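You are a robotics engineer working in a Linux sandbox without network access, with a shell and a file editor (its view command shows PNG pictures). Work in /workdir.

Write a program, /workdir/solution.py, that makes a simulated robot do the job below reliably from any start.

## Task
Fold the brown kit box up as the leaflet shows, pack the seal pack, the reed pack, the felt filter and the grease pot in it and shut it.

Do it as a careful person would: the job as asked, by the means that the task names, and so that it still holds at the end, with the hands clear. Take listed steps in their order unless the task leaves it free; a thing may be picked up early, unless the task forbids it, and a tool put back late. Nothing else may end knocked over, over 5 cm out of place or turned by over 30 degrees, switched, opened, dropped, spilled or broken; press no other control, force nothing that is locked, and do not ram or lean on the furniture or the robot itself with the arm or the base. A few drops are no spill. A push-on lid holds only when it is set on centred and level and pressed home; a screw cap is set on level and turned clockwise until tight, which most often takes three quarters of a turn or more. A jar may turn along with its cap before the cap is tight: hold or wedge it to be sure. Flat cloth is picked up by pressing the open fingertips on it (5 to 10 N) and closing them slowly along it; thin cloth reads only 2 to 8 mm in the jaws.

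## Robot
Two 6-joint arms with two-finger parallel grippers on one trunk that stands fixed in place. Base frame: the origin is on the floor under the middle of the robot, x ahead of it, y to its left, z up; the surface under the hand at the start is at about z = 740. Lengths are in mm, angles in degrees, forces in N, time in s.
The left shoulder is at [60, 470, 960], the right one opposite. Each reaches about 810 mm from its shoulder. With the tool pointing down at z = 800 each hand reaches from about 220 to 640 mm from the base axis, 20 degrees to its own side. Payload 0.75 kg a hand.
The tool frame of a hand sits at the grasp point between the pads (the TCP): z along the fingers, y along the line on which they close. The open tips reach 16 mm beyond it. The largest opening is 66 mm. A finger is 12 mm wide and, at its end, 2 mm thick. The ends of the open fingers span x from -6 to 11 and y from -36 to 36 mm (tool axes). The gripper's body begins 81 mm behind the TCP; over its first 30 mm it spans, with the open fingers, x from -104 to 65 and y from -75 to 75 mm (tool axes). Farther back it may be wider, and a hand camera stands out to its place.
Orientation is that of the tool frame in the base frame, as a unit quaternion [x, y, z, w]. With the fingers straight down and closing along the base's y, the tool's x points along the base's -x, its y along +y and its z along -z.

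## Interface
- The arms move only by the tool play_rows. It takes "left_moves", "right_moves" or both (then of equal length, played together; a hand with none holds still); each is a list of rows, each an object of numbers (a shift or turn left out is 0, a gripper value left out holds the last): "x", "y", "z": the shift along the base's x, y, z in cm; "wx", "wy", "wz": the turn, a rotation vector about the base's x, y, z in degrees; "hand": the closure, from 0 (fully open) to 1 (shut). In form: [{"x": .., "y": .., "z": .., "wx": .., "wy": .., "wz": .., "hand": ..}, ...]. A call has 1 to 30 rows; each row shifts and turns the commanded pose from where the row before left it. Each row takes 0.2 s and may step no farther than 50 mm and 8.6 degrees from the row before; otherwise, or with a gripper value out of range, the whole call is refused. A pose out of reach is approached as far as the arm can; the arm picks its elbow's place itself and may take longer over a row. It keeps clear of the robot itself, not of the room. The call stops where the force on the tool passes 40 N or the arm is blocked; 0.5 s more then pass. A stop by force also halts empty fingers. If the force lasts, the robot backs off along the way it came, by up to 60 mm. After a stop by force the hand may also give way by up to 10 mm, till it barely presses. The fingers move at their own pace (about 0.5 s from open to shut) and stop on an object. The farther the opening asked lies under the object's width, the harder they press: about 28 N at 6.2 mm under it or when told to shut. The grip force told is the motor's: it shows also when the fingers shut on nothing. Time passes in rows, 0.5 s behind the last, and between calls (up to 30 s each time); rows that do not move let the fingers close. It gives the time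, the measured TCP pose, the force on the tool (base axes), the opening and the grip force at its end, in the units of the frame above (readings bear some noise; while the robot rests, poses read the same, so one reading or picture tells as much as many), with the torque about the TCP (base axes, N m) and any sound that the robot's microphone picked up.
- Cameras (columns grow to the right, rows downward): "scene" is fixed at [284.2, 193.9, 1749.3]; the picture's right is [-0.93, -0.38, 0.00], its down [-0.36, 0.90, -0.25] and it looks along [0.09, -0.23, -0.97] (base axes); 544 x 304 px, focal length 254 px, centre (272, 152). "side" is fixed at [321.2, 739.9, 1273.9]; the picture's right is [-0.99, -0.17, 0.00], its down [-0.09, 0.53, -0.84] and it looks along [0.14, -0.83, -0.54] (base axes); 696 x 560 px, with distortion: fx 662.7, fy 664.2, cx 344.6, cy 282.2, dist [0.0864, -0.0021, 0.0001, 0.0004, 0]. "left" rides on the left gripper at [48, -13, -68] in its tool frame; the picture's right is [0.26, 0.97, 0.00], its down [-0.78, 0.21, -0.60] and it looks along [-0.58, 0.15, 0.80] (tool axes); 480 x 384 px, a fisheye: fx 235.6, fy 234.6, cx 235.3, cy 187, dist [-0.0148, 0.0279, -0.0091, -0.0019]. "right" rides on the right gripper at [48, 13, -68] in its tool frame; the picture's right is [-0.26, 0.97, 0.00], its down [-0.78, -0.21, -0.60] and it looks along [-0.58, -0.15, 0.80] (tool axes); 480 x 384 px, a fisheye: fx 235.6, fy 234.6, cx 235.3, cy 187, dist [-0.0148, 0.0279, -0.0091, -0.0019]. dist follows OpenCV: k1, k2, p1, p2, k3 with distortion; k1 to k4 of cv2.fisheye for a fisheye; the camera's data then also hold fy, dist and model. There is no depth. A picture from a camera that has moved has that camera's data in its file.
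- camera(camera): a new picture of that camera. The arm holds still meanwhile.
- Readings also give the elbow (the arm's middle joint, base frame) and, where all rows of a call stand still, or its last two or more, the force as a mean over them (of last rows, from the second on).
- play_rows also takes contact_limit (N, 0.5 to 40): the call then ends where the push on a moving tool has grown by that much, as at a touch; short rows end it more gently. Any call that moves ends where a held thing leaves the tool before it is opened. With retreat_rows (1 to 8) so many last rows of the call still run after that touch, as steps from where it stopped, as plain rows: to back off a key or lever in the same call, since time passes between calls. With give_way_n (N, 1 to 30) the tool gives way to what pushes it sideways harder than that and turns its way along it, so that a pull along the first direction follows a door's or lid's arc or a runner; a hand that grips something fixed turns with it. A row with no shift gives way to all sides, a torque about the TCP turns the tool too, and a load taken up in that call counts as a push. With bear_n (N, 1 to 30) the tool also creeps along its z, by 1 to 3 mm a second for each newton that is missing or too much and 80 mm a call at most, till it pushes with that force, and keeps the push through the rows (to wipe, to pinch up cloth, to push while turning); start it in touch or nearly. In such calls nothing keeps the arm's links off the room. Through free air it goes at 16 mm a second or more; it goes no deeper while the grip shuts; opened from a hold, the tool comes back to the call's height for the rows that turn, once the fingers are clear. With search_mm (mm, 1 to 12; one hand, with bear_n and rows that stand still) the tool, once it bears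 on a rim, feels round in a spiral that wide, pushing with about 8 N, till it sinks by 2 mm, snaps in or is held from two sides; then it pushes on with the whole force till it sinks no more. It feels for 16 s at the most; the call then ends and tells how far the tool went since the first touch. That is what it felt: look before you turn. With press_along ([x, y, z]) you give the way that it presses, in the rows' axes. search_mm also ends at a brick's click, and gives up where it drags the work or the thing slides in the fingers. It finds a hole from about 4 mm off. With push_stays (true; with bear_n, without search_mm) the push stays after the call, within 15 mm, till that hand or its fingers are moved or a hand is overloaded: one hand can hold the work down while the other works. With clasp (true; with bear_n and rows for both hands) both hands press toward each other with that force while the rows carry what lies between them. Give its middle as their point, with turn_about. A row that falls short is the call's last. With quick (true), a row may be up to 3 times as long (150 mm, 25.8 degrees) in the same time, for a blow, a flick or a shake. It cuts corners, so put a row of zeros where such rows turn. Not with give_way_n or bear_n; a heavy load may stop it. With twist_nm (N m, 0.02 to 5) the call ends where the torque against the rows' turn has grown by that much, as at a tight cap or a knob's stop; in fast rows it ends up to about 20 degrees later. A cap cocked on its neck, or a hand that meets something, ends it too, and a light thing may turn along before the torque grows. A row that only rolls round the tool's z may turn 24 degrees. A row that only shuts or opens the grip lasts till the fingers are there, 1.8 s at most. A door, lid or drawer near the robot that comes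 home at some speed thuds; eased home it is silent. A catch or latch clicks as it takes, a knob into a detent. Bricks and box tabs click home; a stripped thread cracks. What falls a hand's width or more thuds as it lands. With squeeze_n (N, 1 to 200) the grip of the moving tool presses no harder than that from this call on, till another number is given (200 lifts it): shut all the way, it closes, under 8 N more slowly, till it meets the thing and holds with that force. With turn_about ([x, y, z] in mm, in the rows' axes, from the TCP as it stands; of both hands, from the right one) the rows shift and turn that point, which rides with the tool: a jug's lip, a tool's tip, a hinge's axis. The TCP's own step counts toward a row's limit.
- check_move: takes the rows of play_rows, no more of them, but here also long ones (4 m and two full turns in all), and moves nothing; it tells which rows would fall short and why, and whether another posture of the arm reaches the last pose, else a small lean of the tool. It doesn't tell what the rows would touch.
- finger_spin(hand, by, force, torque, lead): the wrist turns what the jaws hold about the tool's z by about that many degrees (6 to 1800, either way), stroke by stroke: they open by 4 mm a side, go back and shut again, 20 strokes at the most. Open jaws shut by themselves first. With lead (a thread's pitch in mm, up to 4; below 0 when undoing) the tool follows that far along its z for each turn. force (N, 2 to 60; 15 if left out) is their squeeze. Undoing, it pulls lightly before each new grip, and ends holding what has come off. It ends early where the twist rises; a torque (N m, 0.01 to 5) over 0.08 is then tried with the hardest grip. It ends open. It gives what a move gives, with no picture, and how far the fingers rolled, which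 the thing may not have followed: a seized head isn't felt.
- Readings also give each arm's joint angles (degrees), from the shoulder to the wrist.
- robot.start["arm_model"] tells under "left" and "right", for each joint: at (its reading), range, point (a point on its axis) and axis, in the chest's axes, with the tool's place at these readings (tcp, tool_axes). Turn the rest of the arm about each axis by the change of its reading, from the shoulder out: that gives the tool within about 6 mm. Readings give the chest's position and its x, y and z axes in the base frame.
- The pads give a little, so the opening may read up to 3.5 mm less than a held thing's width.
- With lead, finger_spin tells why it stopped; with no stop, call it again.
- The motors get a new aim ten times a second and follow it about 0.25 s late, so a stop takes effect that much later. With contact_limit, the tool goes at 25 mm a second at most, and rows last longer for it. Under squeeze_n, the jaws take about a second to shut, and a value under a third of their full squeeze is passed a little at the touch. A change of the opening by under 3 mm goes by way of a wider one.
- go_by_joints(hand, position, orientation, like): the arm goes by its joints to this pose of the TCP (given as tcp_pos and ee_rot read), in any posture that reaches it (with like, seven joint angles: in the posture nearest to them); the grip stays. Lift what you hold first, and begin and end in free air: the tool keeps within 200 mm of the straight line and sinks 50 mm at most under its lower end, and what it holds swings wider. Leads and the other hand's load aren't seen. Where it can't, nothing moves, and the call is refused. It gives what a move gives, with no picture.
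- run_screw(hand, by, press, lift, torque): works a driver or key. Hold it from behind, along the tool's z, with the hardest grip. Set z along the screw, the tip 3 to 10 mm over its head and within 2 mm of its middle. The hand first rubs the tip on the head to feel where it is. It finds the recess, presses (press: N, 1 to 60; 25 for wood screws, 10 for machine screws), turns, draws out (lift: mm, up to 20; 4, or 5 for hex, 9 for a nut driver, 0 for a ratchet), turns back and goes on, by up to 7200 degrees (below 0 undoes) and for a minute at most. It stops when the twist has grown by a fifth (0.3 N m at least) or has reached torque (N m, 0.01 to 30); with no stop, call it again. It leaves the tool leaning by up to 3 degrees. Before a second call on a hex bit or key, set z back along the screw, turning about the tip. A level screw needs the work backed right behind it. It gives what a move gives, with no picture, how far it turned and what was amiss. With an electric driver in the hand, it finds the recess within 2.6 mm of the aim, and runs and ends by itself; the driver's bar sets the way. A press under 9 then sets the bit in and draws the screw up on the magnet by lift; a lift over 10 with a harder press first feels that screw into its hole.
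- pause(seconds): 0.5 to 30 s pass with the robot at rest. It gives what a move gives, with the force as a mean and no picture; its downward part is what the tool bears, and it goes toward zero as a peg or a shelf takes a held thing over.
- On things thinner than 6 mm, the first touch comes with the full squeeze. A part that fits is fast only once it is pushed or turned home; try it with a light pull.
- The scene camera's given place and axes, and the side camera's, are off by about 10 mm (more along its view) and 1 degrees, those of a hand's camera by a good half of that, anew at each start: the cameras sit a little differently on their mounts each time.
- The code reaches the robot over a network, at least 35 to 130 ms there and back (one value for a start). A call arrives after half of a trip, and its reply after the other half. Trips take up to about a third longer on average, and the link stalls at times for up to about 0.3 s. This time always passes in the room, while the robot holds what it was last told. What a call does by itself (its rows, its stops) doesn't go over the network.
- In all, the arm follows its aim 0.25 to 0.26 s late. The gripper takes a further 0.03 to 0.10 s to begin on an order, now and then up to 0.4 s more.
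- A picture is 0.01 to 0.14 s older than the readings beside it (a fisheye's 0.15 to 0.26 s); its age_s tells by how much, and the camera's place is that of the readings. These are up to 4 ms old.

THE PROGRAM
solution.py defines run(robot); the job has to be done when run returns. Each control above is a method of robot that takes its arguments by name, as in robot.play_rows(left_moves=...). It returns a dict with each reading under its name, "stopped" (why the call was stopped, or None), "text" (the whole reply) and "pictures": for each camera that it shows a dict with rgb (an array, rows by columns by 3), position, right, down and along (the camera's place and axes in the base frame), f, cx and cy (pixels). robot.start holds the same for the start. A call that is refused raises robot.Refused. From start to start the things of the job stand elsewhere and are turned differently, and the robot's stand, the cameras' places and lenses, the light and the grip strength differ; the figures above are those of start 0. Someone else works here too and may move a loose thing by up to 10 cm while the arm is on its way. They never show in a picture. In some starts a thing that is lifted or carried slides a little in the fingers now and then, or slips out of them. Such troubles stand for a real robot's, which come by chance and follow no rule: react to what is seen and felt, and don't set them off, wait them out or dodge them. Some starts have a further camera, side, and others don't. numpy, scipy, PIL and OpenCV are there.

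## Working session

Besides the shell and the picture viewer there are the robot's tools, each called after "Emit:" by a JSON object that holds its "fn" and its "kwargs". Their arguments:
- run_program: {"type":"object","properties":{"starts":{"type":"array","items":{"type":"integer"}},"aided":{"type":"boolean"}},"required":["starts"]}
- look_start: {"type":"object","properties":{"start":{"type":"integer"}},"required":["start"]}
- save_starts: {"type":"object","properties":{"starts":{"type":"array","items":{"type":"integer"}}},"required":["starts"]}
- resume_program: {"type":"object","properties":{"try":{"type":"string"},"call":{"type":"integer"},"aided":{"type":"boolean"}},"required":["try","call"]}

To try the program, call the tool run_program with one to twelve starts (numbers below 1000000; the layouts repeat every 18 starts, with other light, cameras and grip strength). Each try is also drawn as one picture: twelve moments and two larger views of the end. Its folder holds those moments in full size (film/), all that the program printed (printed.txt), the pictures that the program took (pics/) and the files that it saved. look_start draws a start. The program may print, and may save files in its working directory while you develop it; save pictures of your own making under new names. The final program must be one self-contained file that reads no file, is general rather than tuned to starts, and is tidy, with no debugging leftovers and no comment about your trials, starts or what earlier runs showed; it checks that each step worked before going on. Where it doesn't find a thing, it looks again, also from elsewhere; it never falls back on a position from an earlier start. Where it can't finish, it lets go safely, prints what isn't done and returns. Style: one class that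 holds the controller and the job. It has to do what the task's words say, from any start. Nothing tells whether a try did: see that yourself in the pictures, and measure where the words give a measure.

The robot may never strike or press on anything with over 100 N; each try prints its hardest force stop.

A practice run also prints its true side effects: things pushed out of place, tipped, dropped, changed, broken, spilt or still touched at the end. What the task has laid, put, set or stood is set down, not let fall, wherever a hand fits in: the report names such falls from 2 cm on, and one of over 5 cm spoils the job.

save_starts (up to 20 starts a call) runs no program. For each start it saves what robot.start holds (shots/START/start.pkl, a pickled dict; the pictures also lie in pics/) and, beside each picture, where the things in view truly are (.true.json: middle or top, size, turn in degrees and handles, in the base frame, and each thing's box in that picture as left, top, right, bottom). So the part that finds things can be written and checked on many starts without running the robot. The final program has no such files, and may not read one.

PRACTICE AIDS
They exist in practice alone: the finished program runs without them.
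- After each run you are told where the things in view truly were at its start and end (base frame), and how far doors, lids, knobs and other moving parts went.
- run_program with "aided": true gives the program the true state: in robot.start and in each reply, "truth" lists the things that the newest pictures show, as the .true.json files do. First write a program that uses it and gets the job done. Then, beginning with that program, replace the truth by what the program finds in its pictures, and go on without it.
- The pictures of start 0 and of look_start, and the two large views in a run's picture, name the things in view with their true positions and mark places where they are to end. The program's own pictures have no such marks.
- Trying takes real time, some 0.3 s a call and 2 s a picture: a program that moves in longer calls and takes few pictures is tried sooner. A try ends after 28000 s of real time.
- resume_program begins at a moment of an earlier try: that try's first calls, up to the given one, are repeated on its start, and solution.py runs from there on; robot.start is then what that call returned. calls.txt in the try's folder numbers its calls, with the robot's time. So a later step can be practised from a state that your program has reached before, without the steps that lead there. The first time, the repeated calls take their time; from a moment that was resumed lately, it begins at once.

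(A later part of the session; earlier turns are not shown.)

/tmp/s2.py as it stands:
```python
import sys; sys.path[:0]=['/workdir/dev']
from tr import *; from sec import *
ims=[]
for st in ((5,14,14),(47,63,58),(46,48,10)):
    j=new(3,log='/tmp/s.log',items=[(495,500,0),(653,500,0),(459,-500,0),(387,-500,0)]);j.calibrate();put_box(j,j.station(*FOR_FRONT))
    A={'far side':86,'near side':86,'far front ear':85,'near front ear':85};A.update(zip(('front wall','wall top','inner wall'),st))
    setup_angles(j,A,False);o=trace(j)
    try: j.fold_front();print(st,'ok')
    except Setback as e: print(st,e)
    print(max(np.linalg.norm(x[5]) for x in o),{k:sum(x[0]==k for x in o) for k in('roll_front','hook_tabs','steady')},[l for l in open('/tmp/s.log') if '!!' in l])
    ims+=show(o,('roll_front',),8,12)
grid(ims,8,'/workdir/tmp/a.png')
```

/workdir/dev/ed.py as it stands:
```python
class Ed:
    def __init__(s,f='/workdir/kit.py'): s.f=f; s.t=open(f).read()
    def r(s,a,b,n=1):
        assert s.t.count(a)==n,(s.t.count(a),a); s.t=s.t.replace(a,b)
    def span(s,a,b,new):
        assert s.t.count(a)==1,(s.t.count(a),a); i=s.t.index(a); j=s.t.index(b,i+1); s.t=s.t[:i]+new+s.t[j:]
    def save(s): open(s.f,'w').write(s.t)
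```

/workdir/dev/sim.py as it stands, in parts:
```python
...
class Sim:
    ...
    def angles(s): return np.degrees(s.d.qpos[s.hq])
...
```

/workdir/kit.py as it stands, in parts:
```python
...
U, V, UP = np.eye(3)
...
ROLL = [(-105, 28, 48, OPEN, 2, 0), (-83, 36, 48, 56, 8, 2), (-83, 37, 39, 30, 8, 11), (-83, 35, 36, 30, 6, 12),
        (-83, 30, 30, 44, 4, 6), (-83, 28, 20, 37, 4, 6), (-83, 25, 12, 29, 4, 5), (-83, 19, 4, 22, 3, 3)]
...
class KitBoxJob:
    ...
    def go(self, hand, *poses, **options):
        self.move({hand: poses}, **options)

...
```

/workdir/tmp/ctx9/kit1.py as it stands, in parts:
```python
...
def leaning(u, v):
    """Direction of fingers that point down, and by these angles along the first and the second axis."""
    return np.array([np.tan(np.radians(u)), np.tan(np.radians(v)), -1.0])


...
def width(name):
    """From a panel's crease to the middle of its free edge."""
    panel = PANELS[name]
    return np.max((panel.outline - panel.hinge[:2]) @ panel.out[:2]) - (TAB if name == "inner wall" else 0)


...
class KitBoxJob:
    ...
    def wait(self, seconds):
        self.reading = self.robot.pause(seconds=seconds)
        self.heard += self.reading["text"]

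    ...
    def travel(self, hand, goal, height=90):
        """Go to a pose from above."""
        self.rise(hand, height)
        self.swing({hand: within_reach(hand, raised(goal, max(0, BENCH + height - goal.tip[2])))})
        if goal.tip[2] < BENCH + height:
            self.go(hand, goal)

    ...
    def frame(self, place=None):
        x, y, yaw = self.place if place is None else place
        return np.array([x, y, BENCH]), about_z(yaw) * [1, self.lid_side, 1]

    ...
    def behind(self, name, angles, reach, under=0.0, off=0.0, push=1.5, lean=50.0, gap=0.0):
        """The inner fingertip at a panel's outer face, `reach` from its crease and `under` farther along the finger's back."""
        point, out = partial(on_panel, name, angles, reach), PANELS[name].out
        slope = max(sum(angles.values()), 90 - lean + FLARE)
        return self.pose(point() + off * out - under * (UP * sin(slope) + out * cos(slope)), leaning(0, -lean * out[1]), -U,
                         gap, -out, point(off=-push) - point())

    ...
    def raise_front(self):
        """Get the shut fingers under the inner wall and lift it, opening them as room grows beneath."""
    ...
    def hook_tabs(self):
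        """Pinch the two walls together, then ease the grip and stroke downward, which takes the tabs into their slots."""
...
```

```bash
cd /workdir; sed -n 86,91p dev/sim.py | cut -c1-250; python3 - <<'E'
import sys; sys.path.insert(0,'dev')
from ed import Ed
e=Ed()
e.span("    def raise_front(","    def hook_tabs(",'''    def raise_front(self):
        """Get the shut fingers under the inner wall and lift it till the front wall stands."""
        def at(wall, off=0.0):
            return self.behind("inner wall", {"front wall": wall, "inner wall": min(self.angles["inner wall"], 45)},
                               width("inner wall"), min(24, 8 + wall), off, 2, lean=48, gap=np.interp(wall, [30, 50], [0, 25]))

        hand, start = self.hand["front"], max(self.angles["front wall"], 0)
        self.travel(hand, at(start, off=40))
        self.go(hand, *[at(wall) for wall in np.linspace(start, 84, 16)], step=10)

    def bend_wall_top(self):
        """Of the two creases of the wall's top, the first one gives only if the fingertip presses close to them."""
        def at(angle, push, inward):
            pose = self.behind("inner wall", {"front wall": 90, "inner wall": angle}, 9, push=push,
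                               lean=np.interp(angle, [25, 100], [48, 38]), gap=25)
            return pose._replace(push=pose.push + inward * self.frame()[1] @ V)

        stages = (20, 3, 0), (25, 14, 0), (60, 19, 0), (100, 22, 6)
        self.go(self.hand["front"], *[at(*stage) for stage in between(stages)], step=5)
        self.wait(15)

    def roll_front(self):
        """The outer fingertip keeps the front wall upright while the inner one rolls the inner wall over."""
        def at(v, z, lean, gap, inward, down):
            return self.pose([0, v, z], leaning(0, lean), -U, gap, -V, inward * V - down * UP)

        hand = self.hand["front"]
        if self.angles["front wall"] < 35:
            self.raise_front()
        else:
            self.travel(hand, at(-160, 38, 48, 25, 0, 0))
            self.go(hand, at(-88, 44, 48, 25, 3, 0), step=8)
        self.bend_wall_top()
        self.go(hand, *[at(*stage) for stage in between(ROLL)], step=8)

''')
e.span("ROLL = [","\n\n\nclass Setback",'''ROLL = [(-83, 38, 37, 26, 6, 14), (-83, 30, 30, 44, 4, 6), (-83, 28, 20, 37, 4, 6), (-83, 25, 12, 29, 4, 5), (-83, 19, 4, 22, 3, 3)]''')
e.r('''def turn_between(start''','''def between(stages):
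    """Eight steps from each of these stages to the next."""
    return [step for pair in zip(stages, stages[1:]) for step in np.linspace(*pair, 8)]


def turn_between(start''')
e.r('''leaning(8, -33), -V, 20)
            self.folding''','''leaning(8, -33), -V, towards=-V)
            self.folding''')
e.save()
E
sed -i "s/((5,14,14),(47,63,58),(46,48,10))/((5,1,24),(47,63,58),(52,34,75))/; s/'far side':86,'near side':86/'far side':87,'near side':90/; s/ims+=show(o,('roll_front',),8,12)/ims+=show(o,('bend_wall_top',),5,12)+show(o,('roll_front',),3,12)/" /tmp/s2.py; cat dev/sec.py; python3 /tmp/s2.py
```

```text
        for i in range(n):
            d.ctrl[:]=c0+(c1-c0)*(i+1)/n
            a=s.angles();s.mx=np.maximum(s.mx,a);y=.47*s.mx+4.5
            s.rest=np.clip(s.rest,a-y,a+np.minimum(y,30));s.rest+=np.maximum(np.minimum(.6*a,a-8.5)-s.rest,0)*.02/6
            s.m.jnt_stiffness[s.hj]=s.My*(.88+np.minimum(s.mx,90)/180)/np.radians(y);s.m.qpos_spring[s.hq]=np.radians(s.rest)
            mujoco.mj_step(s.m,d,10)
"""Side sections of the front wall and the front hand."""
from aid import *; from plot import grid
def section(a,tip,axes,gap,text='',b=None,W=200,S=1.25):
    im=np.full((170,W,3),255,np.uint8);P=lambda p:np.round(np.c_[(np.array(p)[:,0]+185)*S,160-np.array(p)[:,1]*S]*16).astype(np.int32)
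    c=np.cumsum(a);pts=np.vstack([[-30,1.5],[-81.5,1.5]+np.cumsum(np.r_[[[0,0]],np.c_[-cos(c),sin(c)]*[[53.1],[6.6],[53]]],0)])
    cv2.polylines(im,[P([[-78.2,3],[-78.2,52]])],0,(190,190,190),3,16,4);cv2.polylines(im,[P(pts)],0,(60,120,190),3,16,4)
    for s in(1,-1): cv2.polylines(im,[P([(tip+axes[:,1]*s*(gap/2+y)-axes[:,2]*z)[1:] for y,z in((0,0),(2,0),(19,41),(23,64),(3,64))])],1,(0,0,0),1,16,4)
    if b is not None: cv2.polylines(im,[P([(b[0]+b[1]@[x,0,-z])[1:] for x,z in((-6,0),(6,0),(28,60),(28,81),(63,81),(63,100),(-28,100),(-28,60))])],1,(0,140,0),1,16,4)
    cv2.putText(im,text,(2,11),0,.37,(200,0,0));return im
def trace(j):
    s=j.sim;adv=s.advance;out=[];F=j.hand['front']
    def f(c,T):
        r=adv(c,T);p=pose_at(F,np.degrees(s.d.qpos[s.qa[F]]));o,A=j.frame();B=j.hand['back'];q=pose_at(B,np.degrees(s.d.qpos[s.qa[B]]));o=np.r_[s.d.joint('box').qpos[:2]*1e3,BENCH]
        out.append((j.where().split(':')[0],s.angles()[6:9],(p.tip-o)@A,A.T@p.axes,2000*s.d.joint(F+'f1').qpos[0],r[F]@A,((q.tip-o)@A,A.T@q.axes)));return r
    s.advance=f;return out
def show(out,keys,n=16,skip=0):
    o=[x for x in out if x[0] in keys][skip:]
    return [section(*o[i][1:5],f'{o[i][1].round().astype(int)} f{o[i][5][1:].round().astype(int)}',o[i][6]) for i in np.linspace(0,len(o)-1,n).round().astype(int)]
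(5, 1, 24) a move was stopped: the force on the tool passed its limit {'left': array([ 2.2,  1.9, 20.8]), 'right': array([-5.9, -5.9, 40.3])}
41.34706795126147 {'roll_front': 0, 'hook_tabs': 0, 'steady': 0} []Traceback (most recent call last):
  File "/tmp/s2.py", line 11, in <module>
    ims+=show(o,('bend_wall_top',),5,12)+show(o,('roll_front',),3,12)
                                         ~~~~^^^^^^^^^^^^^^^^^^^^^^^^
  File "/workdir/dev/sec.py", line 18, in show
    return [section(*o[i][1:5],f'{o[i][1].round().astype(int)} f{o[i][5][1:].round().astype(int)}',o[i][6]) for i in np.linspace(0,len(o)-1,n).round().astype(int)]
                     ~^^^
IndexError: list index out of range
```

View /workdir/tmp/a.png

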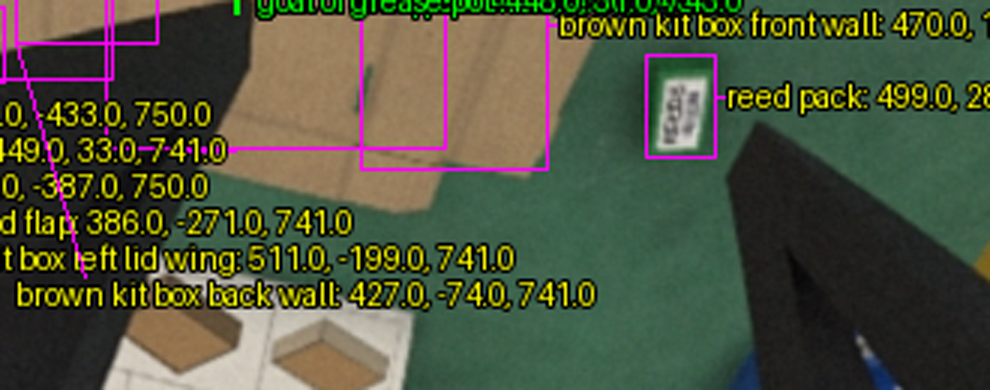

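```bash
cd /workdir; sed -i "s/ims+=show.*/ims+=show(o,('bend_wall_top',),8,4)/" /tmp/s2.py; python3 /tmp/s2.py
```

```text
(5, 1, 24) a move was stopped: the force on the tool passed its limit {'left': array([ 2.2,  1.9, 20.8]), 'right': array([-5.9, -5.9, 40.3])}
41.34706795126147 {'roll_front': 0, 'hook_tabs': 0, 'steady': 0} []
(47, 63, 58) a move was stopped: the force on the tool passed its limit {'left': array([ 1.5,  5.3, 21.8]), 'right': array([-22.6, -29.4,  34.9])}
51.37860809445497 {'roll_front': 13, 'hook_tabs': 0, 'steady': 0} []Traceback (most recent call last):
  File "/tmp/s2.py", line 11, in <module>
    ims+=show(o,('bend_wall_top',),8,4)
         ~~~~^^^^^^^^^^^^^^^^^^^^^^^^^^
  File "/workdir/dev/sec.py", line 18, in show
    return [section(*o[i][1:5],f'{o[i][1].round().astype(int)} f{o[i][5][1:].round().astype(int)}',o[i][6]) for i in np.linspace(0,len(o)-1,n).round().astype(int)]
                     ~^^^
IndexError: list index out of range
```

View /workdir/tmp/a.png

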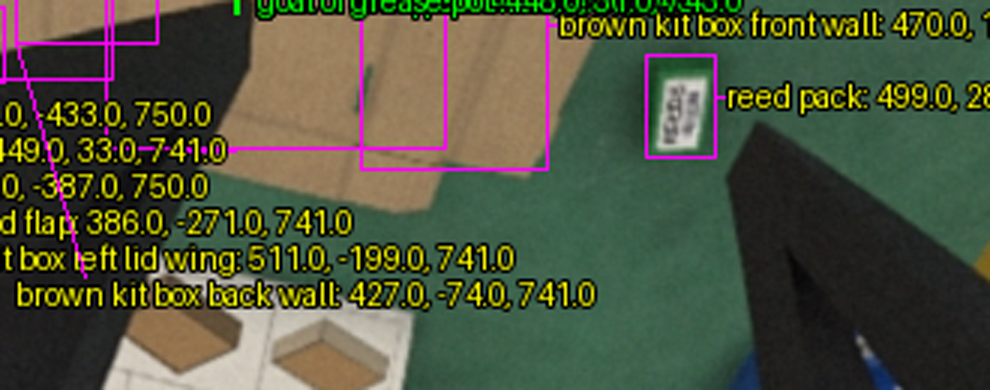

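```bash
cd /workdir; sed -i "s/ims+=show.*/ims+=show(o,('bend_wall_top','roll_front'),8,4)/; s/,(52,34,75))/)/" /tmp/s2.py; python3 /tmp/s2.py | cut -c1-100; grep -v '^#' /tmp/s.log | tail -3
```

```text
(5, 1, 24) a move was stopped: the force on the tool passed its limit {'left': array([ 2.2,  1.9, 20
41.34706795126147 {'roll_front': 0, 'hook_tabs': 0, 'steady': 0} []
(47, 63, 58) a move was stopped: the force on the tool passed its limit {'left': array([ 1.5,  5.3, 
51.37860809445497 {'roll_front': 13, 'hook_tabs': 0, 'steady': 0} []
@  box [436. -52.   0.] {}
  range right [ 16.7  34.1 104.   72.7  44.3 -40.8] [ 25.2  36.  109.8  74.4  48.2 -33.5]
  ** ["the force on the tool passed its limit {'left': array([ 1.5,  5.3, 21.8]), 'right': array([-22.6, -29.4,  34.9])}"]
```

View /workdir/tmp/a.png

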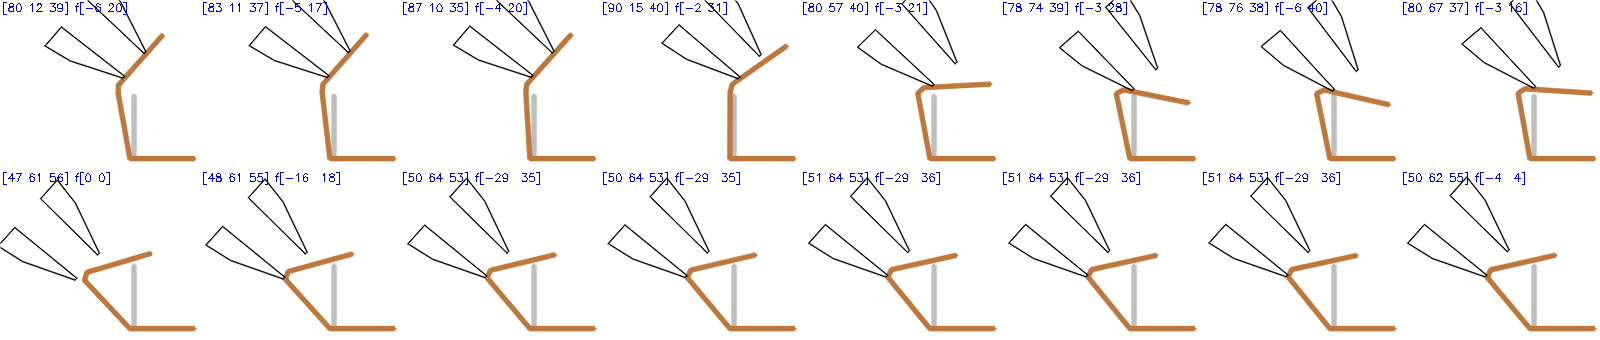

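```bash
cd /workdir && ls && wc -l kit.py && diff tmp/ctx9/kit1.py kit.py
```

```text
L
R
S
T
__pycache__
dev
kin.py
kit.py
lib.py
mk.py
old
pics
runs
shots
solution.py
start0
tmp
1321 kit.py
64a65,69
> def between(stages):
>     """Eight steps from each of these stages to the next."""
>     return [step for pair in zip(stages, stages[1:]) for step in np.linspace(*pair, 8)]
> 
> 
425,426c430
< ROLL = [(-105, 28, 48, OPEN, 2, 0), (-83, 36, 48, 56, 8, 2), (-83, 37, 39, 30, 8, 11), (-83, 35, 36, 30, 6, 12),
<         (-83, 30, 30, 44, 4, 6), (-83, 28, 20, 37, 4, 6), (-83, 25, 12, 29, 4, 5), (-83, 19, 4, 22, 3, 3)]
---
> ROLL = [(-83, 38, 37, 26, 6, 14), (-83, 30, 30, 44, 4, 6), (-83, 28, 20, 37, 4, 6), (-83, 25, 12, 29, 4, 5), (-83, 19, 4, 22, 3, 3)]
958c962
<             self.hold(self.hand["back"], 0, 52, leaning(8, -33), -V, 20)
---
>             self.hold(self.hand["back"], 0, 52, leaning(8, -33), -V, towards=-V)
983c987
<         """Get the shut fingers under the inner wall and lift it, opening them as room grows beneath."""
---
>         """Get the shut fingers under the inner wall and lift it till the front wall stands."""
986c990
<                                width("inner wall"), min(24, 8 + wall), off, 2, lean=48, gap=np.interp(wall, [30, 70], [0, OPEN]))
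---
>                                width("inner wall"), min(24, 8 + wall), off, 2, lean=48, gap=np.interp(wall, [30, 50], [0, 25]))
990c994,1005
<         self.go(hand, *[at(wall) for wall in np.linspace(start, 88, 16)], step=10)
---
>         self.go(hand, *[at(wall) for wall in np.linspace(start, 84, 16)], step=10)
> 
>     def bend_wall_top(self):
>         """Of the two creases of the wall's top, the first one gives only if the fingertip presses close to them."""
>         def at(angle, push, inward):
>             pose = self.behind("inner wall", {"front wall": 90, "inner wall": angle}, 9, push=push,
>                                lean=np.interp(angle, [25, 100], [48, 38]), gap=25)
>             return pose._replace(push=pose.push + inward * self.frame()[1] @ V)
> 
>         stages = (20, 3, 0), (25, 14, 0), (60, 19, 0), (100, 22, 6)
>         self.go(self.hand["front"], *[at(*stage) for stage in between(stages)], step=5)
>         self.wait(15)
993c1008
<         """The outer fingertip stands the front wall up and keeps it there while the inner one rolls the inner wall over."""
---
>         """The outer fingertip keeps the front wall upright while the inner one rolls the inner wall over."""
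1001,1002c1016,1019
<             self.travel(hand, at(-185, 28, 48, OPEN, 0, 0))
<         self.go(hand, *[at(*stage) for pair in zip(ROLL, ROLL[1:]) for stage in np.linspace(*pair, 8)], step=8)
---
>             self.travel(hand, at(-160, 38, 48, 25, 0, 0))
>             self.go(hand, at(-88, 44, 48, 25, 3, 0), step=8)
>         self.bend_wall_top()
>         self.go(hand, *[at(*stage) for stage in between(ROLL)], step=8)
```

```bash
cd /workdir && sed -n 1,130p kit.py
```

```text
"""Fold the kit box, pack four things in it and shut it.

The hand cameras and the joint readings are first calibrated on the flat blank. Each fold is then made by one hand
while the other holds the box, is overbent and held against the card's spring-back, and is checked by fitting a model
of the box to new pictures. Lengths are in mm, angles in degrees and forces in N.
"""
import re
from collections import namedtuple
from functools import lru_cache, partial
from itertools import product
from types import SimpleNamespace

import cv2
import numpy as np
from scipy.ndimage import map_coordinates
from scipy.optimize import least_squares
from scipy.spatial.transform import Rotation

# ---------------------------------------------------------------- the arms
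BENCH = 740.0
U, V, UP = np.eye(3)
HANDS = {"left": 1, "right": -1}
SHOULDER = {hand: np.array([60.0, 470.0 * s, 960.0]) for hand, s in HANDS.items()}
UPPER_ARM, FOREARM, HAND = np.array([60.0, 0.0, 300.0]), 300.0, 199.8
TIP = np.array([2.0, 0.0, 16.0])                    # middle of the fingertips, tool frame
OPEN = 66.0
FLARE = 22.0  # slope of a finger's back
JOINT_MIN = np.array([-175, -104, 15, -175, -105, -175])
JOINT_MAX = np.array([175, 70, 178, 175, 126, 175])
GIVE = np.array([0.29, 0.158, 0.175, 0.95, 0.33, 0.27])  # degrees per N m
SAG = np.array([0, 0.2, 0.13, 0.4, 0.2, 0])  # the same under the arm's own weight
DRAG = np.array([0.1, 0.38, 0.5, 0.17, 0.2, 0.2])  # degrees by which friction holds a joint back
DRAG_PER_LOAD = np.array([0, 0.11, 0, 0, 0, 0])
STAND = np.array([(210.0, y, z) for y in range(-600, 601, 15) for z in (790, 815, 840)])  # front of the arms' base plate

Pose = namedtuple("Pose", "tip axes gap push", defaults=[np.zeros(3)])


def sin(degrees):
    return np.sin(np.radians(degrees))


def cos(degrees):
    return np.cos(np.radians(degrees))


def unit(vector):
    return np.asarray(vector, float) / np.linalg.norm(vector)


def about_z(degrees):
    c, s = cos(degrees), sin(degrees)
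    return np.array([[c, -s, 0], [s, c, 0], [0, 0, 1]])


def about_y(degrees):
    c, s = cos(degrees), sin(degrees)
    return np.array([[c, 0, s], [0, 1, 0], [-s, 0, c]])


def turned(vector):
    return Rotation.from_rotvec(vector, degrees=True).as_matrix()


def between(stages):
    """Eight steps from each of these stages to the next."""
    return [step for pair in zip(stages, stages[1:]) for step in np.linspace(*pair, 8)]


def turn_between(start, end):
    return Rotation.from_matrix(end @ start.T).as_rotvec(degrees=True)


def leaning(u, v):
    """Direction of fingers that point down, and by these angles along the first and the second axis."""
    return np.array([np.tan(np.radians(u)), np.tan(np.radians(v)), -1.0])


def bench_pose(point, fingers, camera, gap):
    """The tips are at `point` over the bench, the fingers point along `fingers`, the camera stands out towards `camera`."""
    z = unit(fingers)
    y = unit(np.cross(z, camera))
    return Pose(point + BENCH * UP, np.array([np.cross(y, z), y, z]).T, gap)


def home_pose(hand):
    return bench_pose([340, 470 * HANDS[hand], 220], leaning(0, 0), -U, OPEN)


def forward(hand, q):
    """TCP, tool axes, elbow and wrist at the joint angles q."""
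    upper = about_z(q[0]) @ about_y(q[1])
    fore = upper @ about_y(q[2])
    elbow = SHOULDER[hand] + upper @ UPPER_ARM
    wrist = elbow + FOREARM * fore[:, 2]
    axes = fore @ about_z(q[3]) @ about_y(q[4]) @ about_z(q[5])
    return wrist + HAND * axes[:, 2], axes, elbow, wrist


def inverse(hand, pose):
    """Joint angles for a pose; a pose out of reach gives an elbow below its range."""
    wrist = pose.tip - pose.axes @ (TIP + HAND * UP) - SHOULDER[hand]
    upper, bend = np.linalg.norm(UPPER_ARM), np.arctan2(UPPER_ARM[0], UPPER_ARM[2])
    elbow = np.arccos(np.clip((wrist @ wrist - upper**2 - FOREARM**2) / (2 * upper * FOREARM), -1, 1))
    lean = np.arctan2(np.hypot(*wrist[:2]), wrist[2])
    lean -= np.arctan2(FOREARM * np.sin(elbow), upper + FOREARM * np.cos(elbow))
    q = np.degrees([np.arctan2(wrist[1], wrist[0]), lean - bend, elbow + bend])
    m = (about_z(q[0]) @ about_y(q[1] + q[2])).T @ pose.axes
    rest = [np.arctan2(m[1, 2], m[0, 2]), np.arccos(np.clip(m[2, 2], -1, 1)), np.arctan2(m[2, 1], -m[2, 0])]
    return np.r_[q, np.degrees(rest)]


def within_reach(hand, pose, reach=592.0):
    """The pose, leaning about its tips towards the shoulder as far as it has to."""
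    for _ in range(45):
        shaft = -pose.axes @ (TIP + HAND * UP)
        if np.linalg.norm(pose.tip + shaft - SHOULDER[hand]) < reach and inverse(hand, pose)[1] < 65:
            break
        pose = pose._replace(axes=turned(unit(np.cross(shaft, SHOULDER[hand] - pose.tip))) @ pose.axes)
    return pose


def pose_at(hand, q, gap=0.0):
    tcp, axes = forward(hand, q)[:2]
    return Pose(tcp + axes @ TIP, axes, gap)


def spare(q):
    """Degrees that the joints have to spare; a nearly straight wrist counts as a limit."""
    return min(np.min(q - JOINT_MIN) - 4, np.min(JOINT_MAX - q) - 4, q[4] - 18)
```

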